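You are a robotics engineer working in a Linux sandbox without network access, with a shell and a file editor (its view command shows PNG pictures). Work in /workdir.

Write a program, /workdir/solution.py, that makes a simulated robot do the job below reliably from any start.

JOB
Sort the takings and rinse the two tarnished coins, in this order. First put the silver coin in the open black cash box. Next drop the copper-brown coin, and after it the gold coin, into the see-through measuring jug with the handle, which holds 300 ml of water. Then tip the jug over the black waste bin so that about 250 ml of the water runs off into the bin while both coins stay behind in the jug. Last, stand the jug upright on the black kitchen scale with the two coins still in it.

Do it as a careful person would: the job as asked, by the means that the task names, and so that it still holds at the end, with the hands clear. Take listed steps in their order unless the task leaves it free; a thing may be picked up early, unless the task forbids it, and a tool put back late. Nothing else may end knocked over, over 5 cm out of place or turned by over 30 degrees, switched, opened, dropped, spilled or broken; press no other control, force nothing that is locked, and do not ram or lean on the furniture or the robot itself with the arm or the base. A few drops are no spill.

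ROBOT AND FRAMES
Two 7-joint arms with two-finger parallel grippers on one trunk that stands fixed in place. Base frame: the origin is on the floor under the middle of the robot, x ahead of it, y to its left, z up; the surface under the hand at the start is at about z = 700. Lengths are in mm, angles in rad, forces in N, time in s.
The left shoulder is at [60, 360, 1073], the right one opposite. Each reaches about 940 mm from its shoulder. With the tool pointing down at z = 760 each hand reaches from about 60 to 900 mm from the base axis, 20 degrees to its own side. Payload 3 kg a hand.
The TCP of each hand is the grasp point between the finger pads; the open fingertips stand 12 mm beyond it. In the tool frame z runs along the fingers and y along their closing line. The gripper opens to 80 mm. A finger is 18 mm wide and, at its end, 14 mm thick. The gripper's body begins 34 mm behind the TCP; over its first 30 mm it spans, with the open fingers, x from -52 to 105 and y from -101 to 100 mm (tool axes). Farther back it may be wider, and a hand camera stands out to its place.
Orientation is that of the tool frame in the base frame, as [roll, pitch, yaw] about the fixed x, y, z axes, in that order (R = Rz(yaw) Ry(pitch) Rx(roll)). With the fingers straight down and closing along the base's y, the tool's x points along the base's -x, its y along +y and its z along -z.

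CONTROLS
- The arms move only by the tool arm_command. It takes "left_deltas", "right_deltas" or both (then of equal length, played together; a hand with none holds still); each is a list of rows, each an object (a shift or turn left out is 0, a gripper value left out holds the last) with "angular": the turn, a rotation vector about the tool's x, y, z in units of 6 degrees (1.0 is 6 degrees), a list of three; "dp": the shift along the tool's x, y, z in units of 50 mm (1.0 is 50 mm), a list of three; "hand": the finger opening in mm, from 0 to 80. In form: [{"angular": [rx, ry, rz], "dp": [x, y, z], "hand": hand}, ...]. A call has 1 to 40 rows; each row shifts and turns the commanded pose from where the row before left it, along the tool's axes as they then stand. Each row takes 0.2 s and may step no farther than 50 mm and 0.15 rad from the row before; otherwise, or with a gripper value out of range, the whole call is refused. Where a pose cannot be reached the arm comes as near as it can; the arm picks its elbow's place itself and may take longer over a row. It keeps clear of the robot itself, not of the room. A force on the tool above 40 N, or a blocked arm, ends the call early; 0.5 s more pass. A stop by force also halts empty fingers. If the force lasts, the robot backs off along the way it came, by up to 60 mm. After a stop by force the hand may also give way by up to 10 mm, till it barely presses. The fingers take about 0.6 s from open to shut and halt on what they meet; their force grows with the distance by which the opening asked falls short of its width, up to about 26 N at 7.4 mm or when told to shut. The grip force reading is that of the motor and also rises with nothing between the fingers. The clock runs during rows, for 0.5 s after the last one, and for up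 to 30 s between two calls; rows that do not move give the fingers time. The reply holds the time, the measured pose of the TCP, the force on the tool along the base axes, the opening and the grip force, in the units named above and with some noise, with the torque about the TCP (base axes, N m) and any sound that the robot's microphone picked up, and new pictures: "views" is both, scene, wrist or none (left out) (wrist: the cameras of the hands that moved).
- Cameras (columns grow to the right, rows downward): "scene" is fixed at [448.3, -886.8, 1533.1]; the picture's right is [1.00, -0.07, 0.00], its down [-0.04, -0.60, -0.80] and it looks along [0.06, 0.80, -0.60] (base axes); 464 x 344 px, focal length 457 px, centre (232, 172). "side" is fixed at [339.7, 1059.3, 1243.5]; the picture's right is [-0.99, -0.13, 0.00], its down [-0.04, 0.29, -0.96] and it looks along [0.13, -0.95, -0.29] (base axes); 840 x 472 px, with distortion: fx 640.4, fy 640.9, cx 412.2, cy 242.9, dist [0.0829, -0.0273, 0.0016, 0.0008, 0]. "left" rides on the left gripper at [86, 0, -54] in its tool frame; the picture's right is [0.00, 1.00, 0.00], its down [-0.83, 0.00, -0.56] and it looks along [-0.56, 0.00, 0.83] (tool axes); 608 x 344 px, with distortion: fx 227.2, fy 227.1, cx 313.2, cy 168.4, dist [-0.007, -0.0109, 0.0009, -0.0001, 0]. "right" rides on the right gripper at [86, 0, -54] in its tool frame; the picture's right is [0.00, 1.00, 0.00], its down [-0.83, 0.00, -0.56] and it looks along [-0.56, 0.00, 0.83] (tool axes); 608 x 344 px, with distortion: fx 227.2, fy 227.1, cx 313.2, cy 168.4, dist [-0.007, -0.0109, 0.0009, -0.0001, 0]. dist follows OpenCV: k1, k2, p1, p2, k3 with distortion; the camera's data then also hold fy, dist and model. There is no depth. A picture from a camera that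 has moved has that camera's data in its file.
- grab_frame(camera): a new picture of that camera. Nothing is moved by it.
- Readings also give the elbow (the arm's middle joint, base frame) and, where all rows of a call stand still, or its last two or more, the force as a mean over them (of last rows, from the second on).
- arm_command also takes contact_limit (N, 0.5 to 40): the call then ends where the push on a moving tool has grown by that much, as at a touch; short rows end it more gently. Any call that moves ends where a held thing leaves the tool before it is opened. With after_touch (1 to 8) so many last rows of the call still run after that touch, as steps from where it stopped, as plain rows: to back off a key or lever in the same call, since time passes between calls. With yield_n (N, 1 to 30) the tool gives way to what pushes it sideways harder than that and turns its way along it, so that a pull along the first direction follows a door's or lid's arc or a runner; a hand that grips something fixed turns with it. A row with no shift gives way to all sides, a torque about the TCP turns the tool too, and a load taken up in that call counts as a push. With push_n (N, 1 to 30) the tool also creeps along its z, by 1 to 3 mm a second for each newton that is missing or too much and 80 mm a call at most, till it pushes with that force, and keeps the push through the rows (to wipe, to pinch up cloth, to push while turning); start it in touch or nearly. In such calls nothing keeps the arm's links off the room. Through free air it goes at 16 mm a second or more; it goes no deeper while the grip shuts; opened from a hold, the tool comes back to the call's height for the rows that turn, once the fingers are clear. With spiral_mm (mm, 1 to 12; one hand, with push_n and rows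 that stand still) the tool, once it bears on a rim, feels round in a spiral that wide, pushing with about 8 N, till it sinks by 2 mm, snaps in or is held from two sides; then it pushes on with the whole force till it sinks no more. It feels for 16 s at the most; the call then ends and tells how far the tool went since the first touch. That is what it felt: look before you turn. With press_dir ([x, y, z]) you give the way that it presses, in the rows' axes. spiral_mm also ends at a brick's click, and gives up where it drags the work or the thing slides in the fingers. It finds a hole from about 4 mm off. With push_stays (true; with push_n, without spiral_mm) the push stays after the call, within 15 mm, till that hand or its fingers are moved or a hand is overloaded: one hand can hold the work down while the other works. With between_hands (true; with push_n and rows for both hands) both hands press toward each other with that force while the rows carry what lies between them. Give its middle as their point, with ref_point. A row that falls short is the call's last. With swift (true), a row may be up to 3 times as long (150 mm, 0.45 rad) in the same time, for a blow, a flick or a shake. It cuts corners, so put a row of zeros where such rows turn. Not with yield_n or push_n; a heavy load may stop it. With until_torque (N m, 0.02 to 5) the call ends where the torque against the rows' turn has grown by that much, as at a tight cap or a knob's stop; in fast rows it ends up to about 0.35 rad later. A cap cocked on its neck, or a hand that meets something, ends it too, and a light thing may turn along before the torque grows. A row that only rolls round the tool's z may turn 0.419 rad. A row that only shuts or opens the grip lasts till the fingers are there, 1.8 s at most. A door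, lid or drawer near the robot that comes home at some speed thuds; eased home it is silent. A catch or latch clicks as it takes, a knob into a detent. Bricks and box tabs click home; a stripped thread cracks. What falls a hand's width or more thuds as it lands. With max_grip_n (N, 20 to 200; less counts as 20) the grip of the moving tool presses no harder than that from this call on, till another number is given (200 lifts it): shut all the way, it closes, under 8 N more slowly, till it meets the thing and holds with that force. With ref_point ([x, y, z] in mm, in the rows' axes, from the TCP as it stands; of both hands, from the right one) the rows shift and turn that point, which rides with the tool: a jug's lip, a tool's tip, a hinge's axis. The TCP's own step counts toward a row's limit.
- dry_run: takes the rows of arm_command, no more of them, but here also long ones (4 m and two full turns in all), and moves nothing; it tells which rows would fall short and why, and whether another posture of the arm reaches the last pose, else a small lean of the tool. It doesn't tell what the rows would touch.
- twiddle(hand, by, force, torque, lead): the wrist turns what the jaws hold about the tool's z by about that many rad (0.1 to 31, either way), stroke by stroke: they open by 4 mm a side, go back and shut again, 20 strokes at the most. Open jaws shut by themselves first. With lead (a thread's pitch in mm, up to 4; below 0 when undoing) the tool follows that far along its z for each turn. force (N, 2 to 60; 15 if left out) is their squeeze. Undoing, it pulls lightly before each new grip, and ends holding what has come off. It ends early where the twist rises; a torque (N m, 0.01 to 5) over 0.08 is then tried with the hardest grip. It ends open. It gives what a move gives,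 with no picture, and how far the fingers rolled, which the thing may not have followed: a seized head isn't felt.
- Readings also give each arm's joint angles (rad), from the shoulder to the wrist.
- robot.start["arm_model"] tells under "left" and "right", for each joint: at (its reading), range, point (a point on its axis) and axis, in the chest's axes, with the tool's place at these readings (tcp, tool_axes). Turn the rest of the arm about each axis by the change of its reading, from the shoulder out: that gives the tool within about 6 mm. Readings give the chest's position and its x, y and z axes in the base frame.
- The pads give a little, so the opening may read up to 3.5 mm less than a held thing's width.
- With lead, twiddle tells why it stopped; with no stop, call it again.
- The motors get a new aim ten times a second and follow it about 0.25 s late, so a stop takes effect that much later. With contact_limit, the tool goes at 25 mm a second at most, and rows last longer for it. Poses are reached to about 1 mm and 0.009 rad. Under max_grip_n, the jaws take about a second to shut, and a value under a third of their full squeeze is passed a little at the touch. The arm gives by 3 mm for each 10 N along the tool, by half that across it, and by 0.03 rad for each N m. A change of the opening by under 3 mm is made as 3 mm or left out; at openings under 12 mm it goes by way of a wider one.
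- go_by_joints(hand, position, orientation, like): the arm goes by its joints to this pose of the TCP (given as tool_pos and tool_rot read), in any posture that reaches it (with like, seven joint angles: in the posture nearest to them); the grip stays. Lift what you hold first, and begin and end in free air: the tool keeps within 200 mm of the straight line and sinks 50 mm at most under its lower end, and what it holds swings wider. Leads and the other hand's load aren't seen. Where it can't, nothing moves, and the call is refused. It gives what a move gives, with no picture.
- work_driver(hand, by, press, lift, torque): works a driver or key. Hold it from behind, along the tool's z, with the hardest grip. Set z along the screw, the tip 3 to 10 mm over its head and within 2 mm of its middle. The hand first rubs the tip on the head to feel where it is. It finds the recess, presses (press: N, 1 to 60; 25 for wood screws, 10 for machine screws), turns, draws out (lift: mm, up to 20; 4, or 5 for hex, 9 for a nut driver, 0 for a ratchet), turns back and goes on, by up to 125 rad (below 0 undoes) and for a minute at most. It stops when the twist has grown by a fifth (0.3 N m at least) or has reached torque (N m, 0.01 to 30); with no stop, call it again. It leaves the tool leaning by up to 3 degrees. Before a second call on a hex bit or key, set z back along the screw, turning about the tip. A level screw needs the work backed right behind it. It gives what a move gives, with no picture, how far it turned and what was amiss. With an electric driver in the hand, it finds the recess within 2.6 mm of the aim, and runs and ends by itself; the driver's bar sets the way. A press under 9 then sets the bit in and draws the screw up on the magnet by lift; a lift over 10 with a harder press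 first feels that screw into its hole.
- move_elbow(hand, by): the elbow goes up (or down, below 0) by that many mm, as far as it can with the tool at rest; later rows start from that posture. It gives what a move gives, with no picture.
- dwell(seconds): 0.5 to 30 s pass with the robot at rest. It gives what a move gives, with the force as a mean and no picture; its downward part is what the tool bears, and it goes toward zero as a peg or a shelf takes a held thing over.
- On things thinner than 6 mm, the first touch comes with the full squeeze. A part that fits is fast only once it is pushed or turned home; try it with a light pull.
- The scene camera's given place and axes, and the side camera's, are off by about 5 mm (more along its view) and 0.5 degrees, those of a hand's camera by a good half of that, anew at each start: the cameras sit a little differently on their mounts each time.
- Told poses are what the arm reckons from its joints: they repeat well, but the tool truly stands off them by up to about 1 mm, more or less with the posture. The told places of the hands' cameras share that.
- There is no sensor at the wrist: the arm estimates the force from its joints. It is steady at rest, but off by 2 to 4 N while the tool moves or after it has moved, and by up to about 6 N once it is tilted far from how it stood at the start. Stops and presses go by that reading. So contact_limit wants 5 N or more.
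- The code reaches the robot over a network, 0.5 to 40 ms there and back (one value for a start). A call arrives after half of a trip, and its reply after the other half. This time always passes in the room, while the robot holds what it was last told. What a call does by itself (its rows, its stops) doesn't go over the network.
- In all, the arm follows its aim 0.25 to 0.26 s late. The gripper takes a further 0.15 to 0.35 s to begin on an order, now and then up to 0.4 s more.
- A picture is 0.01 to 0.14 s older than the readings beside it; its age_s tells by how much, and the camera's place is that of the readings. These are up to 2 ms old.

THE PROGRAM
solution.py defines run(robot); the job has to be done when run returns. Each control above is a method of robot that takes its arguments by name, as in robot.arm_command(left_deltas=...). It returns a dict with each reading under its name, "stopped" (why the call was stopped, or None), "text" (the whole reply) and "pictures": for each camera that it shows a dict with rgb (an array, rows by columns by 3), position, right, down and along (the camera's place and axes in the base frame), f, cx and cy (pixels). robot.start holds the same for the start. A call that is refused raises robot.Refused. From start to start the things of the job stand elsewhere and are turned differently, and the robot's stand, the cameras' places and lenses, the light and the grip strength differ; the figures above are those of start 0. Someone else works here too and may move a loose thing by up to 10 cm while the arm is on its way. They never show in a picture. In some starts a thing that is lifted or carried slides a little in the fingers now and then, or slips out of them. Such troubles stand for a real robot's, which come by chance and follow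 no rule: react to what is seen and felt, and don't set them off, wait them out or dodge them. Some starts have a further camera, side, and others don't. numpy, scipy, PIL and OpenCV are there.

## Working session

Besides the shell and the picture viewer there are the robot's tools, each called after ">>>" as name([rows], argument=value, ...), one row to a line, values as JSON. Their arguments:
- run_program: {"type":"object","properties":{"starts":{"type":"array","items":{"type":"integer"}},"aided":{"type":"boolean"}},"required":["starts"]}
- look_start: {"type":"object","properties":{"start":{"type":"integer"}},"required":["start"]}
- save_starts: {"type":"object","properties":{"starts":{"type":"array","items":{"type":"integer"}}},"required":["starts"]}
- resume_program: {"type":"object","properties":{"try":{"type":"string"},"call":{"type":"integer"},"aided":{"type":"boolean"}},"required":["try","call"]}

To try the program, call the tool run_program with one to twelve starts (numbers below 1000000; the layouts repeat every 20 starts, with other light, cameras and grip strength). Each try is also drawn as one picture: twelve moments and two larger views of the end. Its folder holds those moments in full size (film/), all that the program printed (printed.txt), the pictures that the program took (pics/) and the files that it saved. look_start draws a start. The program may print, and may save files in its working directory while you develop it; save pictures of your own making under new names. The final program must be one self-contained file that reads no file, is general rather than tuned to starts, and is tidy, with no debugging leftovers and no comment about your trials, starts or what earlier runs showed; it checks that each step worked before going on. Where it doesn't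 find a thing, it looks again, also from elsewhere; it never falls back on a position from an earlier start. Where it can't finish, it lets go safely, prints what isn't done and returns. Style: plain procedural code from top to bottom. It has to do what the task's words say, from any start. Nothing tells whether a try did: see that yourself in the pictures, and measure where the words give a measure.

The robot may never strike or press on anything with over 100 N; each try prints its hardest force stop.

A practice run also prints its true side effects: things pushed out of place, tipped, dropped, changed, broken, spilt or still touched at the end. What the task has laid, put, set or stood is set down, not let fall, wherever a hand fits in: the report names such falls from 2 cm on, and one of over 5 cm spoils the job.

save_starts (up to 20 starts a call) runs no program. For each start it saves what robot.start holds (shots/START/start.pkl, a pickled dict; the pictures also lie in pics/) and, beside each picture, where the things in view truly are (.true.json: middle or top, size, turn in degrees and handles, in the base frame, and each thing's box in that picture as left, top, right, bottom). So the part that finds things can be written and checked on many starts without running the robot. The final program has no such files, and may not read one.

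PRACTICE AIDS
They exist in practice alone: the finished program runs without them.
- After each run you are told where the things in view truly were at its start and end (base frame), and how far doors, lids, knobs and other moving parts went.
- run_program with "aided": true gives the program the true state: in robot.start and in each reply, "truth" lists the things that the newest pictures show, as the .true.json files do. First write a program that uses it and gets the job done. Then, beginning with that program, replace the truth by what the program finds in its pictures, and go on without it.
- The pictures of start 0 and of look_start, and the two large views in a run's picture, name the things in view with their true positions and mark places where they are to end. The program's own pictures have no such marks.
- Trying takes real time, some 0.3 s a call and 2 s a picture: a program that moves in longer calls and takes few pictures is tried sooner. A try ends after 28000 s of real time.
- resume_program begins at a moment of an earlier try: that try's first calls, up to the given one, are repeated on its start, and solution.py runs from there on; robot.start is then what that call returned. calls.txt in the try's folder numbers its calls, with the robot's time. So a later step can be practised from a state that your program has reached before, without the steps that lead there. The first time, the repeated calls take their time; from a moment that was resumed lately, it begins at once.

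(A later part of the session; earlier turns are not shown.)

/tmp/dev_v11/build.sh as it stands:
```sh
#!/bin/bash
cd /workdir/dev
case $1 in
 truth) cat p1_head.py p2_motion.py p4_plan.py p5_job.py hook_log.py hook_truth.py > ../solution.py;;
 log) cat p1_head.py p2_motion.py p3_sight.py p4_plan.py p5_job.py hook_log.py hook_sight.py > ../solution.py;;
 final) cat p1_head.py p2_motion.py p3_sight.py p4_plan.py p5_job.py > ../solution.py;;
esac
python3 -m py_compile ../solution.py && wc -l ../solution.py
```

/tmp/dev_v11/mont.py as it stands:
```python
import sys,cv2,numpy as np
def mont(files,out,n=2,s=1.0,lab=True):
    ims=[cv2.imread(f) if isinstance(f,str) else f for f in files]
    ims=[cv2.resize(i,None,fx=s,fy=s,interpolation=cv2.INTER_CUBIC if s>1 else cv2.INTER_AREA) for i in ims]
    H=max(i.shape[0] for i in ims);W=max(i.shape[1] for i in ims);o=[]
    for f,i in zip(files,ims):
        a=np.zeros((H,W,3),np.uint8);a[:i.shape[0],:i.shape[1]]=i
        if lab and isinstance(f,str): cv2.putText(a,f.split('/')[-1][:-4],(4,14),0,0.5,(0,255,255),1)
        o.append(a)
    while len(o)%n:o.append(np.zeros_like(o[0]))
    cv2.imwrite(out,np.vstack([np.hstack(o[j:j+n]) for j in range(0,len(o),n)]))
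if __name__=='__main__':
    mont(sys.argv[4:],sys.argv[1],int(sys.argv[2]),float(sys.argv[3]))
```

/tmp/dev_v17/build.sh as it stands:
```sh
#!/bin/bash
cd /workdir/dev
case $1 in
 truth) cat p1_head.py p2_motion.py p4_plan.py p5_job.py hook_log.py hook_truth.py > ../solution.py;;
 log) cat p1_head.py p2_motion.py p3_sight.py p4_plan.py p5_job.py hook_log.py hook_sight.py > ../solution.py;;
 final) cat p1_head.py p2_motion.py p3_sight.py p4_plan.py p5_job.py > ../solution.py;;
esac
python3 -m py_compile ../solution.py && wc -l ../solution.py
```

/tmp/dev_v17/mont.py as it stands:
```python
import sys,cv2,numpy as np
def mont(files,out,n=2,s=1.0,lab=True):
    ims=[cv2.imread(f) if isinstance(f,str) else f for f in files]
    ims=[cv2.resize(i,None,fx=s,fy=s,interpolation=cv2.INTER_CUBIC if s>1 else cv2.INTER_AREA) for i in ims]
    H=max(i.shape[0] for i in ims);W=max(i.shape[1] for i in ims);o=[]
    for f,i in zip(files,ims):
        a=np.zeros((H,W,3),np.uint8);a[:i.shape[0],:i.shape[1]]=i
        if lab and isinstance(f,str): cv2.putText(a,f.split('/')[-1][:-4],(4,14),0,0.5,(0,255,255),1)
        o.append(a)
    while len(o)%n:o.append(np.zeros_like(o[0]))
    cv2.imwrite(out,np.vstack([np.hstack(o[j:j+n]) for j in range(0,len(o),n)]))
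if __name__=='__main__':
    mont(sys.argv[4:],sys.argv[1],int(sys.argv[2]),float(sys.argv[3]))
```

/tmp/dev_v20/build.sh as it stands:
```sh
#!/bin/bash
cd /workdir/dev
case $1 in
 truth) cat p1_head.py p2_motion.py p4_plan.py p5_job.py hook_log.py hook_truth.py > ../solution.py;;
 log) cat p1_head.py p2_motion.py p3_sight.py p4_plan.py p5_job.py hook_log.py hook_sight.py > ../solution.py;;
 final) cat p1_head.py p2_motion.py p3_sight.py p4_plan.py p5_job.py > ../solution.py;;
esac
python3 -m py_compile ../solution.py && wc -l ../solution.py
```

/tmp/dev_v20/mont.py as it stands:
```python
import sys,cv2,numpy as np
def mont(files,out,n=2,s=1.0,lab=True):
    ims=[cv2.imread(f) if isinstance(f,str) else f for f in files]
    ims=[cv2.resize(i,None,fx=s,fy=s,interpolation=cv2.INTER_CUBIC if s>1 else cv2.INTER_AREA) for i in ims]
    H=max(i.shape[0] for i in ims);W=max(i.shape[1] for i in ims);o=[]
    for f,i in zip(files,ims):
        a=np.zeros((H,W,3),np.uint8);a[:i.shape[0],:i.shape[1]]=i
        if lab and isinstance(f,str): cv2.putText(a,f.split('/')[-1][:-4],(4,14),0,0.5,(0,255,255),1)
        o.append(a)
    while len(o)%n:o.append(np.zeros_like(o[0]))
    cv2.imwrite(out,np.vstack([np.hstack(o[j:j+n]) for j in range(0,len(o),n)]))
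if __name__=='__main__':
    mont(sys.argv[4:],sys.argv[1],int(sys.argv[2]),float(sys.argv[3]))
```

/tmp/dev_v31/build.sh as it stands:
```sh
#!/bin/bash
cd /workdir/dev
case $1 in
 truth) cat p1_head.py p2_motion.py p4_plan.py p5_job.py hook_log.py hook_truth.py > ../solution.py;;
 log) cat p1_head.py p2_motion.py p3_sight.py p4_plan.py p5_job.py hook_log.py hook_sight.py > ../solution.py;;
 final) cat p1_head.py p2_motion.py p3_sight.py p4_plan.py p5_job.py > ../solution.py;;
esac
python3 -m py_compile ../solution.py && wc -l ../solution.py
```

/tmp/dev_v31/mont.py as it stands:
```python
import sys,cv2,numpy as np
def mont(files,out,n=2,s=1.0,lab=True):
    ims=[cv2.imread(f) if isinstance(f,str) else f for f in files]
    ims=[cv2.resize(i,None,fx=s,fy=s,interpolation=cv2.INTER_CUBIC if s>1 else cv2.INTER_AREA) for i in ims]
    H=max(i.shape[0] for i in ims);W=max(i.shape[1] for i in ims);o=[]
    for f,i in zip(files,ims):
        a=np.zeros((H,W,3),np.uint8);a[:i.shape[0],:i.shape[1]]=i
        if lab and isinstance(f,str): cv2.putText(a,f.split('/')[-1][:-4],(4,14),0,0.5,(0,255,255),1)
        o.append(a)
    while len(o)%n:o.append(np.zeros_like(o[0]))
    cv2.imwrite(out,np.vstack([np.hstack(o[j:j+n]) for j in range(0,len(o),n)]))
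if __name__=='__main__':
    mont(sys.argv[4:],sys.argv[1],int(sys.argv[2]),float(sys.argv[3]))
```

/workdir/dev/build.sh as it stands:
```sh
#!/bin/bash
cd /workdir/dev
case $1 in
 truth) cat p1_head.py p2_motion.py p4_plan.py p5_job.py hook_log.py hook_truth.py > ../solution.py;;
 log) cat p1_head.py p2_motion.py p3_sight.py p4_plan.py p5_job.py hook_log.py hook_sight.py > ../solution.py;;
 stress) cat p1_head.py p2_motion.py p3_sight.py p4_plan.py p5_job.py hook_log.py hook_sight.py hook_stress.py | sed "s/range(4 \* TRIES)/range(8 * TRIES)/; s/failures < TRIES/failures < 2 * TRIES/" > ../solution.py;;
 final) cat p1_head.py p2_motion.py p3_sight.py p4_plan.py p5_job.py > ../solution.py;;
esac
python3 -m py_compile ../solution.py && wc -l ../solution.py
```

>>> run_program(starts=[212,215], aided=true)

```text
start 212: the program ran to its end; ended at 1116 s after 644 calls; force stops 0; side effects: none; picture: runs/048_start212/film.png
truly, at the start (base frame, mm): coin middle [448.0, 152.0, 701.0], turned -177.0 degrees; cash box middle [549.0, -204.0, 726.0], turned -131.0 degrees; coin middle [416.0, 125.0, 701.0], turned 51.0 degrees; measuring jug middle [561.0, 107.0, 772.0], turned -51.0 degrees; coin middle [640.0, 350.0, 701.0], turned -135.0 degrees; waste bin middle [856.0, 417.0, 835.0], turned -135.0 degrees; kitchen scale pan top [854.0, 37.0, 718.0], turned -135.0 degrees
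truly, at the end (base frame, mm): coin middle [598.0, -153.0, 705.0], turned 131.0 degrees; cash box middle [552.0, -206.0, 727.0], turned -132.0 degrees; coin middle [885.0, 18.0, 723.0], turned -43.0 degrees; measuring jug middle [849.0, 49.0, 790.0], turned 127.0 degrees; coin middle [871.0, 6.0, 725.0], turned -74.0 degrees; waste bin middle [856.0, 417.0, 835.0], turned -135.0 degrees; kitchen scale pan top [854.0, 37.0, 718.0], turned -135.0 degrees
truly, parts that move: cash box lid turns from 0 (shut) to 105 (open) degrees: 105 at the start, 105 to 105 on the way, 105 at the end; glass cleaner trigger turns from 0 (shut) to 20 (open) degrees: -0 at the start, -0 to -0 on the way, -0 at the end; cash box key turns from 0 (shut) to 90 (open) degrees: 0 at the start, 0 to 0 on the way, 0 at the end; kitchen scale tare button slides from 0 (shut) to 2 (open) mm: -0 at the start, -0 to -0 on the way, -0 at the end; cupboard door turns from 0 (shut) to 110 (open) degrees: 0 at the start, 0 to 0 on the way, 0 at the end; mailer lid turns from 0 (shut) to 125 (open) degrees: -0 at the start, -0 to -0 on the way, -0 at the end; equals key slides from 0 (shut) to 2 (open) mm: -0 at the start, -0 to -0 on the way, -0 at the end; plus key slides from 0 (shut) to 2 (open) mm: -0 at the start, -0 to -0 on the way, -0 at the end
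Done: the silver coin into the cash box
Held up: the copper coin has left the fingers and is not to be seen.
Held up: these were not found: copper.
Done: the copper coin into the jug
Done: the gold coin into the jug
Done: pouring the water off
Done: the jug onto the scale

start 215: the program ran to its end; ended at 1050 s after 565 calls; force stops 0; side effects: none; picture: runs/048_start215/film.png
truly, at the start (base frame, mm): coin middle [380.0, 35.0, 701.0], turned 35.0 degrees; cash box middle [525.0, -236.0, 726.0], turned 139.0 degrees; coin middle [357.0, -4.0, 701.0], turned -135.0 degrees; measuring jug middle [563.0, 31.0, 772.0], turned 117.0 degrees; coin middle [640.0, 279.0, 701.0], turned -135.0 degrees; waste bin middle [856.0, 346.0, 835.0], turned -135.0 degrees; kitchen scale pan top [854.0, -34.0, 718.0], turned -135.0 degrees
truly, at the end (base frame, mm): coin middle [587.0, -281.0, 705.0], turned -136.0 degrees; cash box middle [521.0, -247.0, 726.0], turned 137.0 degrees; coin middle [882.0, -36.0, 723.0], turned -153.0 degrees; measuring jug middle [836.0, -24.0, 790.0], turned 146.0 degrees; coin middle [871.0, -58.0, 723.0], turned 47.0 degrees; waste bin middle [856.0, 346.0, 835.0], turned -135.0 degrees; kitchen scale pan top [854.0, -34.0, 718.0], turned -135.0 degrees
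truly, parts that move: cash box lid turns from 0 (shut) to 105 (open) degrees: 105 at the start, 105 to 105 on the way, 105 at the end; glass cleaner trigger turns from 0 (shut) to 20 (open) degrees: -0 at the start, -0 to -0 on the way, -0 at the end; cash box key turns from 0 (shut) to 90 (open) degrees: 0 at the start, 0 to 0 on the way, 0 at the end; kitchen scale tare button slides from 0 (shut) to 2 (open) mm: -0 at the start, -0 to -0 on the way, -0 at the end; cupboard door turns from 0 (shut) to 110 (open) degrees: 0 at the start, 0 to 0 on the way, 0 at the end; mailer lid turns from 0 (shut) to 125 (open) degrees: -0 at the start, -0 to -0 on the way, -0 at the end
Held up: the silver coin has left the fingers and is not to be seen.
Held up: these were not found: silver.
Done: the silver coin into the cash box
Done: the copper coin into the jug
Held up: the gold coin has left the fingers and is not to be seen.
Held up: these were not found: gold.
Done: the gold coin into the jug
Done: pouring the water off
Done: the jug onto the scale
```

```bash
cd /workdir/runs; for r in 048_start212 048_start215; do echo == $r; grep -E "SLIDE|move<slide_coin.*step|TRUTH box|move<slide_coin.*stopped" $r/trace.txt | sed 's/ q \[[^]]*\]//' | cut -c1-220; done; grep -n -B8 -A3 "TRUTH box" 048_start215/trace.txt | sed 's/ q \[[^]]*\]//' | cut -c1-240 | head -60
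```

```text
== 048_start212
  SLIDE silver right [-0.72 -0.25  0.  ] [ 511. -162.    0.] [ 531. -182.  704.]
  SLIDE silver right [ 1.9  -0.25  0.28] [540. -65.   0.] [500. -65. 700.]
  SLIDE copper left [1.36 0.5  0.28] [470.  71.   0.] [430.  71. 700.]
  SLIDE copper left [1.36 0.5  0.28] [496.  60.   0.] [456.  20. 700.]
  SLIDE gold left [ 2.93  0.5  -0.28] [628. 160.   0.] [608. 260. 700.]
  SLIDE gold left [-1.26  0.5   0.28] [583. 206.   0.] [583. 246. 700.]
  SLIDE gold left [-2.3   0.5   0.28] [620. 166.   0.] [580. 246. 700.]
== 048_start215
  SLIDE copper right [ 7.14  0.25 -0.28] [550. -77.   0.] [550. -97. 700.]
   TRUTH box moved [ 525. -236.] -> [ 521. -246.] [521.0, -246.0, 727.0] 137.0 0
  SLIDE copper right [ 7.67  0.25 -0.28] [535. -79.   0.] [555. -99. 700.]
  SLIDE gold left [ 7.14 -0.75  0.28] [511. 142.   0.] [551. 182. 700.]
233-268 504.0 move<reach<touch_coin<slide_coin right 1 [553.4, -116.4, 839.2] [2.859, 0.246, -2.281] F [0.2, 1.8, -1.3] w 0.0  
234-  check copper 1.9 copper e0.9 y0
235-270 505.7 move<reach<touch_coin<slide_coin right 4 [550.4, -96.2, 793.1] [2.859, 0.253, -2.29] F [-0.6, 1.7, -0.6] w 0.0  
236-  check copper 0.5 copper e1.5 y0
237-272 508.9 move<reach<touch_coin<slide_coin right 11 [545.6, -67.7, 725.1] [2.862, 0.253, -2.283] F [1.9, 1.7, 1.1] w 0.0  
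238-273 511.5 move<<genexpr><touch_down<touch_coin right 14 [545.9, -67.6, 718.6] [2.864, 0.251, -2.281] F [-1.1, 1.9, 3.0] w 0.0 stopped in row 10 (right hand): the force on the tool changed by as much as was asked; the commanded pose now 
239-274 512.9 move<<genexpr><touch_down<touch_coin right 8 [545.9, -67.6, 718.4] [2.864, 0.251, -2.281] F [-0.7, 2.6, 3.1] w 0.0 stopped in row 4 (right hand): the force on the tool changed by as much as was asked; the commanded pose now li
240-   TRUTH silver moved [ 591. -269.] -> [ 588. -280.] [588.0, -280.0, 705.0] -136.0 180
241:   TRUTH box moved [ 525. -236.] -> [ 521. -246.] [521.0, -246.0, 727.0] 137.0 0
242-   TRUTH copper moved [548. -76.] -> [550. -94.] [550.0, -94.0, 701.0] -89.0 0
243-275 514.8 move<slide_coin<slide_coin<move_coin right 7 [547.6, -86.1, 718.7] [2.88, 0.25, -2.26] F [3.3, 8.1, 5.4] w 0.0  
244-276 517.4 move<slide_coin<slide_coin<move_coin right 10 [553.3, -118.3, 835.9] [2.848, 0.246, -2.295] F [-0.4, 3.0, 0.2] w 0.0  
```

```bash
cd /workdir/dev; ./build.sh final; cp ../solution.py /tmp/final_v49.py; rm -rf /tmp/dev_v49; mkdir /tmp/dev_v49; cp p?_*.py /tmp/dev_v49; awk 'length>120' ../solution.py; grep -c -E "DEV|DBG|open\(" ../solution.py
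```

```text
1629 ../solution.py
0
```

>>> run_program(starts=[144,145,146,147,148,149,150,151,152,153,154,155])

```text
start 144: the program ran to its end; ended at 237 s after 152 calls; force stops 0; side effects: none; picture: runs/049_start144/film.png
truly, at the start (base frame, mm): coin middle [447.0, 167.0, 701.0], turned -174.0 degrees; cash box middle [603.0, -239.0, 726.0], turned -23.0 degrees; coin middle [334.0, 40.0, 701.0], turned 114.0 degrees; measuring jug middle [560.0, 107.0, 772.0], turned 134.0 degrees; coin middle [640.0, 350.0, 701.0], turned -135.0 degrees; waste bin middle [856.0, 417.0, 835.0], turned -135.0 degrees; kitchen scale pan top [854.0, 37.0, 718.0], turned -135.0 degrees; cash box lid middle [653.0, -119.0, 834.0], turned to 105.0 degrees (shut 0.0, open 105.0)
truly, at the end (base frame, mm): coin middle [598.0, -256.0, 705.0], turned -54.0 degrees; cash box middle [603.0, -239.0, 727.0], turned -23.0 degrees; measuring jug middle [843.0, 48.0, 790.0], turned 137.0 degrees; coin middle [886.0, 26.0, 723.0], turned -88.0 degrees; waste bin middle [856.0, 417.0, 835.0], turned -135.0 degrees; kitchen scale pan top [854.0, 37.0, 718.0], turned -135.0 degrees
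truly, parts that move: cash box lid turns from 0 (shut) to 105 (open) degrees: 105 at the start, 105 to 105 on the way, 105 at the end; glass cleaner trigger turns from 0 (shut) to 20 (open) degrees: -0 at the start, -0 to -0 on the way, -0 at the end; kitchen scale tare button slides from 0 (shut) to 2 (open) mm: -0 at the start, -0 to -0 on the way, -0 at the end; cupboard door turns from 0 (shut) to 110 (open) degrees: 0 at the start, 0 to 0 on the way, 0 at the end; cash box key turns from 0 (shut) to 90 (open) degrees: 0 at the start, 0 to 0 on the way, 0 at the end; mailer lid turns from 0 (shut) to 125 (open) degrees: -0 at the start, -0 to -0 on the way, -0 at the end; equals key slides from 0 (shut) to 2 (open) mm: -0 at the start, -0 to -0 on the way, -0 at the end; point key slides from 0 (shut) to 2 (open) mm: -0 at the start, -0 to -0 on the way, -0 at the end
Done: the silver coin into the cash box
Done: the copper coin into the jug
Done: the gold coin into the jug
Done: pouring the water off
Done: the jug onto the scale

start 145: the program ran to its end; ended at 240 s after 167 calls; force stops 0; side effects: none; picture: runs/049_start145/film.png
truly, at the start (base frame, mm): coin middle [394.0, 26.0, 701.0], turned 121.0 degrees; cash box middle [520.0, -336.0, 726.0], turned 149.0 degrees; coin middle [338.0, -25.0, 701.0], turned -80.0 degrees; measuring jug middle [538.0, 17.0, 772.0], turned -51.0 degrees; coin middle [605.0, 244.0, 701.0], turned -135.0 degrees; waste bin middle [820.0, 311.0, 835.0], turned -135.0 degrees; kitchen scale pan top [819.0, -69.0, 718.0], turned -135.0 degrees
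truly, at the end (base frame, mm): coin middle [528.0, -324.0, 705.0], turned 29.0 degrees; cash box middle [520.0, -336.0, 727.0], turned 149.0 degrees; coin middle [841.0, -65.0, 723.0], turned 5.0 degrees; measuring jug middle [800.0, -51.0, 790.0], turned 140.0 degrees; coin middle [828.0, -86.0, 723.0], turned 95.0 degrees; waste bin middle [820.0, 311.0, 835.0], turned -135.0 degrees; kitchen scale pan top [819.0, -69.0, 718.0], turned -135.0 degrees
truly, parts that move: glass cleaner trigger turns from 0 (shut) to 20 (open) degrees: -0 at the start, -0 to -0 on the way, -0 at the end; kitchen scale tare button slides from 0 (shut) to 2 (open) mm: -0 at the start, -0 to -0 on the way, -0 at the end; cash box key turns from 0 (shut) to 90 (open) degrees: 0 at the start, 0 to 0 on the way, 0 at the end; cupboard door turns from 0 (shut) to 110 (open) degrees: 0 at the start, 0 to 0 on the way, 0 at the end; cash box lid turns from 0 (shut) to 105 (open) degrees: 105 at the start, 105 to 105 on the way, 105 at the end; mailer lid turns from 0 (shut) to 125 (open) degrees: -0 at the start, -0 to -0 on the way, -0 at the end; equals key slides from 0 (shut) to 2 (open) mm: -0 at the start, -0 to -0 on the way, -0 at the end; plus key slides from 0 (shut) to 2 (open) mm: -0 at the start, -0 to -0 on the way, -0 at the end
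Done: the silver coin into the cash box
Done: the copper coin into the jug
Done: the gold coin into the jug
Done: pouring the water off
Done: the jug onto the scale

start 146: the program ran to its end; ended at 230 s after 144 calls; force stops 0; side effects: none; picture: runs/049_start146/film.png
truly, at the start (base frame, mm): coin middle [447.0, -190.0, 701.0], turned 32.0 degrees; cash box middle [803.0, -319.0, 726.0], turned 9.0 degrees; coin middle [455.0, -300.0, 701.0], turned -90.0 degrees; measuring jug middle [553.0, -127.0, 772.0], turned -66.0 degrees; coin middle [455.0, 100.0, 701.0], turned -90.0 degrees; waste bin middle [560.0, 300.0, 835.0], turned -90.0 degrees; kitchen scale pan top [828.0, 30.0, 718.0], turned -90.0 degrees; cash box lid middle [784.0, -191.0, 834.0], turned to 105.0 degrees (shut 0.0, open 105.0)
truly, at the end (base frame, mm): coin middle [809.0, -349.0, 705.0], turned 123.0 degrees; cash box middle [803.0, -319.0, 727.0], turned 9.0 degrees; coin middle [859.0, 15.0, 723.0], turned 125.0 degrees; measuring jug middle [825.0, 47.0, 790.0], turned 111.0 degrees; coin middle [841.0, -1.0, 723.0], turned 180.0 degrees; waste bin middle [560.0, 300.0, 835.0], turned -90.0 degrees; kitchen scale pan top [828.0, 30.0, 718.0], turned -90.0 degrees
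truly, parts that move: cash box lid turns from 0 (shut) to 105 (open) degrees: 105 at the start, 105 to 105 on the way, 105 at the end; kitchen scale tare button slides from 0 (shut) to 2 (open) mm: -0 at the start, -0 to -0 on the way, -0 at the end; cupboard door turns from 0 (shut) to 110 (open) degrees: 0 at the start, 0 to 0 on the way, 0 at the end; cash box key turns from 0 (shut) to 90 (open) degrees: 0 at the start, 0 to 0 on the way, 0 at the end; mailer lid turns from 0 (shut) to 125 (open) degrees: -0 at the start, -0 to -0 on the way, -0 at the end; equals key slides from 0 (shut) to 2 (open) mm: -0 at the start, -0 to -0 on the way, -0 at the end; plus key slides from 0 (shut) to 2 (open) mm: -0 at the start, -0 to -0 on the way, -0 at the end; minus key slides from 0 (shut) to 2 (open) mm: -0 at the start, -0 to -0 on the way, -0 at the end
Done: the silver coin into the cash box
Done: the copper coin into the jug
Done: the gold coin into the jug
Done: pouring the water off
Done: the jug onto the scale

start 147: the program ran to its end; ended at 281 s after 187 calls; force stops 2, the hardest at 40 N; side effects: none; picture: runs/049_start147/film.png
truly, at the start (base frame, mm): coin middle [378.0, 18.0, 701.0], turned -135.0 degrees; cash box middle [566.0, -332.0, 726.0], turned 135.0 degrees; coin middle [324.0, -52.0, 701.0], turned -156.0 degrees; measuring jug middle [528.0, -8.0, 772.0], turned -9.0 degrees; coin middle [605.0, 244.0, 701.0], turned -135.0 degrees; waste bin middle [820.0, 311.0, 835.0], turned -135.0 degrees; kitchen scale pan top [819.0, -69.0, 718.0], turned -135.0 degrees
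truly, at the end (base frame, mm): coin middle [536.0, -262.0, 705.0], turned 27.0 degrees; cash box middle [566.0, -332.0, 727.0], turned 135.0 degrees; coin middle [846.0, -91.0, 723.0], turned -23.0 degrees; measuring jug middle [809.0, -61.0, 790.0], turned 139.0 degrees; coin middle [825.0, -105.0, 723.0], turned 47.0 degrees; waste bin middle [820.0, 311.0, 835.0], turned -135.0 degrees; kitchen scale pan top [819.0, -69.0, 718.0], turned -135.0 degrees
truly, parts that move: cash box lid turns from 0 (shut) to 105 (open) degrees: 105 at the start, 105 to 105 on the way, 105 at the end; glass cleaner trigger turns from 0 (shut) to 20 (open) degrees: -0 at the start, -0 to -0 on the way, -0 at the end; kitchen scale tare button slides from 0 (shut) to 2 (open) mm: -0 at the start, -0 to -0 on the way, -0 at the end; cash box key turns from 0 (shut) to 90 (open) degrees: 0 at the start, 0 to 0 on the way, 0 at the end; cupboard door turns from 0 (shut) to 110 (open) degrees: 0 at the start, 0 to 0 on the way, 0 at the end; mailer lid turns from 0 (shut) to 125 (open) degrees: -0 at the start, -0 to -0 on the way, -0 at the end; equals key slides from 0 (shut) to 2 (open) mm: -0 at the start, -0 to -0 on the way, -0 at the end; plus key slides from 0 (shut) to 2 (open) mm: -0 at the start, -0 to -0 on the way, -0 at the end
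Done: the silver coin into the cash box
Done: the copper coin into the jug
Done: the gold coin into the jug
Done: pouring the water off
Done: the jug onto the scale

start 148: the program ran to its end; ended at 218 s after 135 calls; force stops 0; side effects: none; picture: runs/049_start148/film.png
truly, at the start (base frame, mm): coin middle [394.0, -138.0, 701.0], turned 13.0 degrees; cash box middle [661.0, -253.0, 726.0], turned 180.0 degrees; coin middle [405.0, -250.0, 701.0], turned -90.0 degrees; measuring jug middle [530.0, -49.0, 772.0], turned 65.0 degrees; coin middle [405.0, 150.0, 701.0], turned -90.0 degrees; waste bin middle [510.0, 350.0, 835.0], turned -90.0 degrees; kitchen scale pan top [778.0, 80.0, 718.0], turned -90.0 degrees; cash box lid middle [661.0, -383.0, 834.0], turned to 105.0 degrees (shut 0.0, open 105.0)
truly, at the end (base frame, mm): coin middle [591.0, -217.0, 705.0], turned -107.0 degrees; cash box middle [661.0, -253.0, 727.0], turned 180.0 degrees; coin middle [772.0, 48.0, 723.0], turned -44.0 degrees; measuring jug middle [789.0, 94.0, 790.0], turned 70.0 degrees; coin middle [771.0, 47.0, 725.0], turned -8.0 degrees; waste bin middle [510.0, 350.0, 835.0], turned -90.0 degrees; kitchen scale pan top [778.0, 80.0, 718.0], turned -90.0 degrees
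truly, parts that move: cash box lid turns from 0 (shut) to 105 (open) degrees: 105 at the start, 105 to 105 on the way, 105 at the end; cash box key turns from 0 (shut) to 90 (open) degrees: 0 at the start, 0 to 0 on the way, 0 at the end; kitchen scale tare button slides from 0 (shut) to 2 (open) mm: -0 at the start, -0 to -0 on the way, -0 at the end; cupboard door turns from 0 (shut) to 110 (open) degrees: 0 at the start, 0 to 0 on the way, 0 at the end; mailer lid turns from 0 (shut) to 125 (open) degrees: -0 at the start, -0 to -0 on the way, -0 at the end; equals key slides from 0 (shut) to 2 (open) mm: -0 at the start, -0 to -0 on the way, -0 at the end; plus key slides from 0 (shut) to 2 (open) mm: -0 at the start, -0 to -0 on the way, -0 at the end; minus key slides from 0 (shut) to 2 (open) mm: -0 at the start, -0 to -0 on the way, -0 at the end
Done: the silver coin into the cash box
Done: the copper coin into the jug
Done: the gold coin into the jug
Done: pouring the water off
Done: the jug onto the scale

start 149: the program ran to its end; ended at 204 s after 133 calls; force stops 0; side effects: none; picture: runs/049_start149/film.png
truly, at the start (base frame, mm): coin middle [378.0, 18.0, 701.0], turned -135.0 degrees; cash box middle [566.0, -318.0, 726.0], turned -53.0 degrees; coin middle [305.0, -76.0, 701.0], turned -163.0 degrees; measuring jug middle [494.0, -24.0, 772.0], turned 15.0 degrees; coin middle [594.0, 239.0, 701.0], turned 152.0 degrees; waste bin middle [820.0, 311.0, 835.0], turned -135.0 degrees; kitchen scale pan top [819.0, -69.0, 718.0], turned -135.0 degrees
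truly, at the end (base frame, mm): coin middle [547.0, -334.0, 705.0], turned -105.0 degrees; cash box middle [566.0, -318.0, 727.0], turned -53.0 degrees; coin middle [840.0, -96.0, 723.0], turned -26.0 degrees; measuring jug middle [805.0, -62.0, 790.0], turned 140.0 degrees; coin middle [841.0, -97.0, 725.0], turned -62.0 degrees; waste bin middle [820.0, 311.0, 835.0], turned -135.0 degrees; kitchen scale pan top [819.0, -69.0, 718.0], turned -135.0 degrees
truly, parts that move: cash box lid turns from 0 (shut) to 105 (open) degrees: 105 at the start, 105 to 105 on the way, 105 at the end; glass cleaner trigger turns from 0 (shut) to 20 (open) degrees: -0 at the start, -0 to -0 on the way, -0 at the end; kitchen scale tare button slides from 0 (shut) to 2 (open) mm: -0 at the start, -0 to -0 on the way, -0 at the end; cash box key turns from 0 (shut) to 90 (open) degrees: 0 at the start, 0 to 0 on the way, 0 at the end; cupboard door turns from 0 (shut) to 110 (open) degrees: 0 at the start, 0 to 0 on the way, 0 at the end; mailer lid turns from 0 (shut) to 125 (open) degrees: -0 at the start, -0 to -0 on the way, -0 at the end; equals key slides from 0 (shut) to 2 (open) mm: -0 at the start, -0 to -0 on the way, -0 at the end; plus key slides from 0 (shut) to 2 (open) mm: -0 at the start, -0 to -0 on the way, -0 at the end
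Done: the silver coin into the cash box
Done: the copper coin into the jug
Done: the gold coin into the jug
Done: pouring the water off
Done: the jug onto the scale

start 150: the program ran to its end; ended at 224 s after 141 calls; force stops 0; side effects: none; picture: runs/049_start150/film.png
truly, at the start (base frame, mm): coin middle [410.0, -107.0, 701.0], turned 116.0 degrees; cash box middle [730.0, -303.0, 726.0], turned 31.0 degrees; coin middle [411.0, -187.0, 701.0], turned -161.0 degrees; measuring jug middle [520.0, -65.0, 772.0], turned -90.0 degrees; coin middle [405.0, 150.0, 701.0], turned -90.0 degrees; waste bin middle [510.0, 350.0, 835.0], turned -90.0 degrees; kitchen scale pan top [778.0, 80.0, 718.0], turned -90.0 degrees; cash box lid middle [664.0, -191.0, 834.0], turned to 105.0 degrees (shut 0.0, open 105.0)
truly, at the end (base frame, mm): coin middle [744.0, -328.0, 705.0], turned -26.0 degrees; cash box middle [730.0, -303.0, 727.0], turned 31.0 degrees; coin middle [761.0, 54.0, 723.0], turned 117.0 degrees; measuring jug middle [788.0, 94.0, 790.0], turned 72.0 degrees; coin middle [784.0, 45.0, 723.0], turned -174.0 degrees; waste bin middle [510.0, 350.0, 835.0], turned -90.0 degrees; kitchen scale pan top [778.0, 80.0, 718.0], turned -90.0 degrees
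truly, parts that move: cash box lid turns from 0 (shut) to 105 (open) degrees: 105 at the start, 105 to 105 on the way, 105 at the end; kitchen scale tare button slides from 0 (shut) to 2 (open) mm: -0 at the start, -0 to -0 on the way, -0 at the end; cupboard door turns from 0 (shut) to 110 (open) degrees: 0 at the start, 0 to 0 on the way, 0 at the end; cash box key turns from 0 (shut) to 90 (open) degrees: 0 at the start, 0 to 0 on the way, 0 at the end; mailer lid turns from 0 (shut) to 125 (open) degrees: -0 at the start, -0 to -0 on the way, -0 at the end; equals key slides from 0 (shut) to 2 (open) mm: -0 at the start, -0 to -0 on the way, -0 at the end; plus key slides from 0 (shut) to 2 (open) mm: -0 at the start, -0 to -0 on the way, -0 at the end; minus key slides from 0 (shut) to 2 (open) mm: -0 at the start, -0 to -0 on the way, -0 at the end
Done: the silver coin into the cash box
Done: the copper coin into the jug
Done: the gold coin into the jug
Done: pouring the water off
Done: the jug onto the scale

start 151: the program ran to its end; ended at 209 s after 137 calls; force stops 0; side effects: none; picture: runs/049_start151/film.png
truly, at the start (base frame, mm): coin middle [453.0, 79.0, 701.0], turned 109.0 degrees; cash box middle [547.0, -348.0, 726.0], turned 131.0 degrees; coin middle [369.0, 1.0, 701.0], turned 126.0 degrees; measuring jug middle [534.0, 11.0, 772.0], turned -135.0 degrees; coin middle [605.0, 244.0, 701.0], turned -135.0 degrees; waste bin middle [820.0, 311.0, 835.0], turned -135.0 degrees; kitchen scale pan top [819.0, -69.0, 718.0], turned -135.0 degrees
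truly, at the end (base frame, mm): coin middle [557.0, -336.0, 705.0], turned 1.0 degrees; cash box middle [547.0, -348.0, 727.0], turned 131.0 degrees; coin middle [854.0, -62.0, 723.0], turned 5.0 degrees; measuring jug middle [808.0, -57.0, 790.0], turned 141.0 degrees; coin middle [848.0, -86.0, 723.0], turned -151.0 degrees; waste bin middle [820.0, 311.0, 835.0], turned -135.0 degrees; kitchen scale pan top [819.0, -69.0, 718.0], turned -135.0 degrees
truly, parts that move: glass cleaner trigger turns from 0 (shut) to 20 (open) degrees: -0 at the start, -0 to -0 on the way, -0 at the end; kitchen scale tare button slides from 0 (shut) to 2 (open) mm: -0 at the start, -0 to -0 on the way, -0 at the end; cash box key turns from 0 (shut) to 90 (open) degrees: 0 at the start, 0 to 0 on the way, 0 at the end; cupboard door turns from 0 (shut) to 110 (open) degrees: 0 at the start, 0 to 0 on the way, 0 at the end; cash box lid turns from 0 (shut) to 105 (open) degrees: 105 at the start, 105 to 105 on the way, 105 at the end; mailer lid turns from 0 (shut) to 125 (open) degrees: -0 at the start, -0 to -0 on the way, -0 at the end; equals key slides from 0 (shut) to 2 (open) mm: -0 at the start, -0 to -0 on the way, -0 at the end; three key slides from 0 (shut) to 2 (open) mm: -0 at the start, -0 to -0 on the way, -0 at the end
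Done: the silver coin into the cash box
Done: the copper coin into the jug
Done: the gold coin into the jug
Done: pouring the water off
Done: the jug onto the scale

start 152: the program ran to its end; ended at 305 s after 201 calls; force stops 0; side effects: none; picture: runs/049_start152/film.png
truly, at the start (base frame, mm): coin middle [448.0, 152.0, 701.0], turned -177.0 degrees; cash box middle [549.0, -204.0, 726.0], turned -131.0 degrees; coin middle [416.0, 124.0, 701.0], turned 51.0 degrees; measuring jug middle [561.0, 107.0, 772.0], turned -51.0 degrees; coin middle [640.0, 350.0, 701.0], turned -135.0 degrees; waste bin middle [856.0, 417.0, 835.0], turned -135.0 degrees; kitchen scale pan top [854.0, 37.0, 718.0], turned -135.0 degrees
truly, at the end (base frame, mm): coin middle [505.0, -257.0, 705.0], turned 140.0 degrees; cash box middle [549.0, -204.0, 727.0], turned -131.0 degrees; coin middle [886.0, 23.0, 723.0], turned -122.0 degrees; measuring jug middle [846.0, 49.0, 790.0], turned 138.0 degrees; coin middle [867.0, 7.0, 723.0], turned -159.0 degrees; waste bin middle [856.0, 417.0, 835.0], turned -135.0 degrees; kitchen scale pan top [854.0, 37.0, 718.0], turned -135.0 degrees
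truly, parts that move: cash box lid turns from 0 (shut) to 105 (open) degrees: 105 at the start, 105 to 105 on the way, 105 at the end; glass cleaner trigger turns from 0 (shut) to 20 (open) degrees: -0 at the start, -0 to -0 on the way, -0 at the end; cash box key turns from 0 (shut) to 90 (open) degrees: 0 at the start, 0 to 0 on the way, 0 at the end; kitchen scale tare button slides from 0 (shut) to 2 (open) mm: -0 at the start, -0 to -0 on the way, -0 at the end; cupboard door turns from 0 (shut) to 110 (open) degrees: 0 at the start, 0 to 0 on the way, 0 at the end; mailer lid turns from 0 (shut) to 125 (open) degrees: -0 at the start, -0 to -0 on the way, -0 at the end; equals key slides from 0 (shut) to 2 (open) mm: -0 at the start, -0 to -0 on the way, -0 at the end; plus key slides from 0 (shut) to 2 (open) mm: -0 at the start, -0 to -0 on the way, -0 at the end
Done: the silver coin into the cash box
Done: the copper coin into the jug
Done: the gold coin into the jug
Done: pouring the water off
Done: the jug onto the scale

start 153: the program ran to its end; ended at 215 s after 138 calls; force stops 0; side effects: none; picture: runs/049_start153/film.png
truly, at the start (base frame, mm): coin middle [455.0, -220.0, 701.0], turned -90.0 degrees; cash box middle [815.0, -368.0, 726.0], turned -169.0 degrees; coin middle [464.0, -286.0, 701.0], turned 85.0 degrees; measuring jug middle [577.0, -201.0, 772.0], turned -93.0 degrees; coin middle [467.0, 92.0, 701.0], turned 26.0 degrees; waste bin middle [560.0, 300.0, 835.0], turned -90.0 degrees; kitchen scale pan top [828.0, 30.0, 718.0], turned -90.0 degrees
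truly, at the end (base frame, mm): coin middle [815.0, -352.0, 705.0], turned 151.0 degrees; cash box middle [815.0, -368.0, 727.0], turned -169.0 degrees; coin middle [852.0, 34.0, 723.0], turned 167.0 degrees; measuring jug middle [811.0, 22.0, 790.0], turned -151.0 degrees; coin middle [840.0, 55.0, 723.0], turned 73.0 degrees; waste bin middle [560.0, 300.0, 835.0], turned -90.0 degrees; kitchen scale pan top [828.0, 30.0, 718.0], turned -90.0 degrees
truly, parts that move: kitchen scale tare button slides from 0 (shut) to 2 (open) mm: -0 at the start, -0 to -0 on the way, -0 at the end; cash box key turns from 0 (shut) to 90 (open) degrees: 0 at the start, 0 to 0 on the way, 0 at the end; cupboard door turns from 0 (shut) to 110 (open) degrees: 0 at the start, 0 to 0 on the way, 0 at the end; cash box lid turns from 0 (shut) to 105 (open) degrees: 105 at the start, 105 to 105 on the way, 105 at the end; glass cleaner trigger turns from 0 (shut) to 20 (open) degrees: -0 at the start, -0 to -0 on the way, -0 at the end; mailer lid turns from 0 (shut) to 125 (open) degrees: -0 at the start, -0 to -0 on the way, -0 at the end; equals key slides from 0 (shut) to 2 (open) mm: -0 at the start, -0 to -0 on the way, -0 at the end; three key slides from 0 (shut) to 2 (open) mm: -0 at the start, -0 to -0 on the way, -0 at the end
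Done: the silver coin into the cash box
Done: the copper coin into the jug
Done: the gold coin into the jug
Done: pouring the water off
Done: the jug onto the scale

start 154: the program ran to its end; ended at 220 s after 138 calls; force stops 0; side effects: none; picture: runs/049_start154/film.png
truly, at the start (base frame, mm): coin middle [466.0, -195.0, 701.0], turned -165.0 degrees; cash box middle [766.0, -344.0, 726.0], turned -161.0 degrees; coin middle [472.0, -271.0, 701.0], turned 177.0 degrees; measuring jug middle [577.0, -112.0, 772.0], turned -172.0 degrees; coin middle [455.0, 100.0, 701.0], turned -90.0 degrees; waste bin middle [560.0, 300.0, 835.0], turned -90.0 degrees; kitchen scale pan top [828.0, 30.0, 718.0], turned -90.0 degrees
truly, at the end (base frame, mm): coin middle [762.0, -326.0, 705.0], turned 94.0 degrees; cash box middle [766.0, -344.0, 727.0], turned -161.0 degrees; coin middle [839.0, -1.0, 725.0], turned 65.0 degrees; measuring jug middle [822.0, 45.0, 790.0], turned 110.0 degrees; coin middle [851.0, 5.0, 723.0], turned -47.0 degrees; waste bin middle [560.0, 300.0, 835.0], turned -90.0 degrees; kitchen scale pan top [828.0, 30.0, 718.0], turned -90.0 degrees
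truly, parts that move: cash box key turns from 0 (shut) to 90 (open) degrees: 0 at the start, 0 to 0 on the way, 0 at the end; kitchen scale tare button slides from 0 (shut) to 2 (open) mm: -0 at the start, -0 to -0 on the way, -0 at the end; cash box lid turns from 0 (shut) to 105 (open) degrees: 105 at the start, 105 to 105 on the way, 105 at the end; cupboard door turns from 0 (shut) to 110 (open) degrees: 0 at the start, 0 to 0 on the way, 0 at the end; mailer lid turns from 0 (shut) to 125 (open) degrees: -0 at the start, -0 to -0 on the way, -0 at the end; equals key slides from 0 (shut) to 2 (open) mm: -0 at the start, -0 to -0 on the way, -0 at the end; plus key slides from 0 (shut) to 2 (open) mm: -0 at the start, -0 to -0 on the way, -0 at the end; minus key slides from 0 (shut) to 2 (open) mm: -0 at the start, -0 to -0 on the way, -0 at the end
Done: the silver coin into the cash box
Done: the copper coin into the jug
Done: the gold coin into the jug
Done: pouring the water off
Done: the jug onto the scale

start 155: the program ran to its end; ended at 241 s after 153 calls; force stops 0; side effects: none; picture: runs/049_start155/film.png
truly, at the start (base frame, mm): coin middle [380.0, 35.0, 701.0], turned 35.0 degrees; cash box middle [525.0, -236.0, 726.0], turned 140.0 degrees; coin middle [357.0, -3.0, 701.0], turned -135.0 degrees; measuring jug middle [563.0, 32.0, 772.0], turned 117.0 degrees; coin middle [640.0, 279.0, 701.0], turned -135.0 degrees; waste bin middle [856.0, 347.0, 835.0], turned -135.0 degrees; kitchen scale pan top [854.0, -34.0, 718.0], turned -135.0 degrees; cash box lid middle [440.0, -335.0, 834.0], turned to 105.0 degrees (shut 0.0, open 105.0)
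truly, at the end (base frame, mm): coin middle [534.0, -223.0, 705.0], turned -81.0 degrees; cash box middle [525.0, -236.0, 727.0], turned 140.0 degrees; coin middle [878.0, -55.0, 723.0], turned 106.0 degrees; measuring jug middle [846.0, -19.0, 790.0], turned 134.0 degrees; coin middle [891.0, -34.0, 723.0], turned -24.0 degrees; waste bin middle [856.0, 347.0, 835.0], turned -135.0 degrees; kitchen scale pan top [854.0, -34.0, 718.0], turned -135.0 degrees
truly, parts that move: cash box lid turns from 0 (shut) to 105 (open) degrees: 105 at the start, 105 to 105 on the way, 105 at the end; glass cleaner trigger turns from 0 (shut) to 20 (open) degrees: -0 at the start, -0 to -0 on the way, -0 at the end; cash box key turns from 0 (shut) to 90 (open) degrees: 0 at the start, 0 to 0 on the way, 0 at the end; kitchen scale tare button slides from 0 (shut) to 2 (open) mm: -0 at the start, -0 to -0 on the way, -0 at the end; cupboard door turns from 0 (shut) to 110 (open) degrees: 0 at the start, 0 to 0 on the way, 0 at the end; mailer lid turns from 0 (shut) to 125 (open) degrees: -0 at the start, -0 to -0 on the way, -0 at the end; equals key slides from 0 (shut) to 2 (open) mm: -0 at the start, -0 to -0 on the way, -0 at the end; plus key slides from 0 (shut) to 2 (open) mm: -0 at the start, -0 to -0 on the way, -0 at the end
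Done: the silver coin into the cash box
Done: the copper coin into the jug
Done: the gold coin into the jug
Done: pouring the water off
Done: the jug onto the scale
```

```bash
cd /workdir/dev; cat fin.py; python3 fin.py 049; grep -v -E "grab_frame|arm_command$" ../runs/049_start147/calls.txt | head -20
```

```text
"""fin.py NNN: montage of the last hand picture (jug from above) and the display for each try."""
import sys,glob,json,re,cv2,numpy as np
sys.path.insert(0,'/workdir/dev')
from mont import mont
ims=[]
for d in sorted(sum([glob.glob(f'/workdir/runs/{a}_*') for a in sys.argv[1:]],[]),key=lambda d:int(d.split('start')[1])):
    f=sorted([p for p in glob.glob(d+'/pics/*.png') if re.search('left|right',p.split('/')[-1])],key=lambda p:int(p.split('/')[-1].split('_')[0]))[-1]
    im=cv2.imread(f)[:,124:504].copy(); im=np.uint8((im/255)**0.85*255)
    cv2.putText(im,d.split('/')[-1],(4,14),0,0.5,(0,255,255),1); ims.append(im)
    P=[l.strip() for l in open(d+'/printed.txt')]
    print(d.split('/')[-1],sum(l.startswith('Done') for l in P),[l for l in P if not l.startswith('Done')],open(d+'/calls.txt').read().split('\n')[-2])
mont(ims,'/workdir/v/fin.png',4)
049_start144 5 [] 152 236.9 s arm_command
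049_start145 5 [] 167 239.6 s arm_command
049_start146 5 [] 144 229.8 s arm_command
049_start147 5 [] 187 280.7 s arm_command
049_start148 5 [] 135 218.4 s arm_command
049_start149 5 [] 133 204.4 s arm_command
049_start150 5 [] 141 223.6 s arm_command
049_start151 5 [] 137 208.8 s arm_command
049_start152 5 [] 201 305.1 s arm_command
049_start153 5 [] 138 215.4 s arm_command
049_start154 5 [] 138 219.8 s arm_command
049_start155 5 [] 153 241.3 s arm_command
57 97.1 s dwell
61 102.7 s move_elbow
115 173.4 s dwell
172 251.5 s dwell
```

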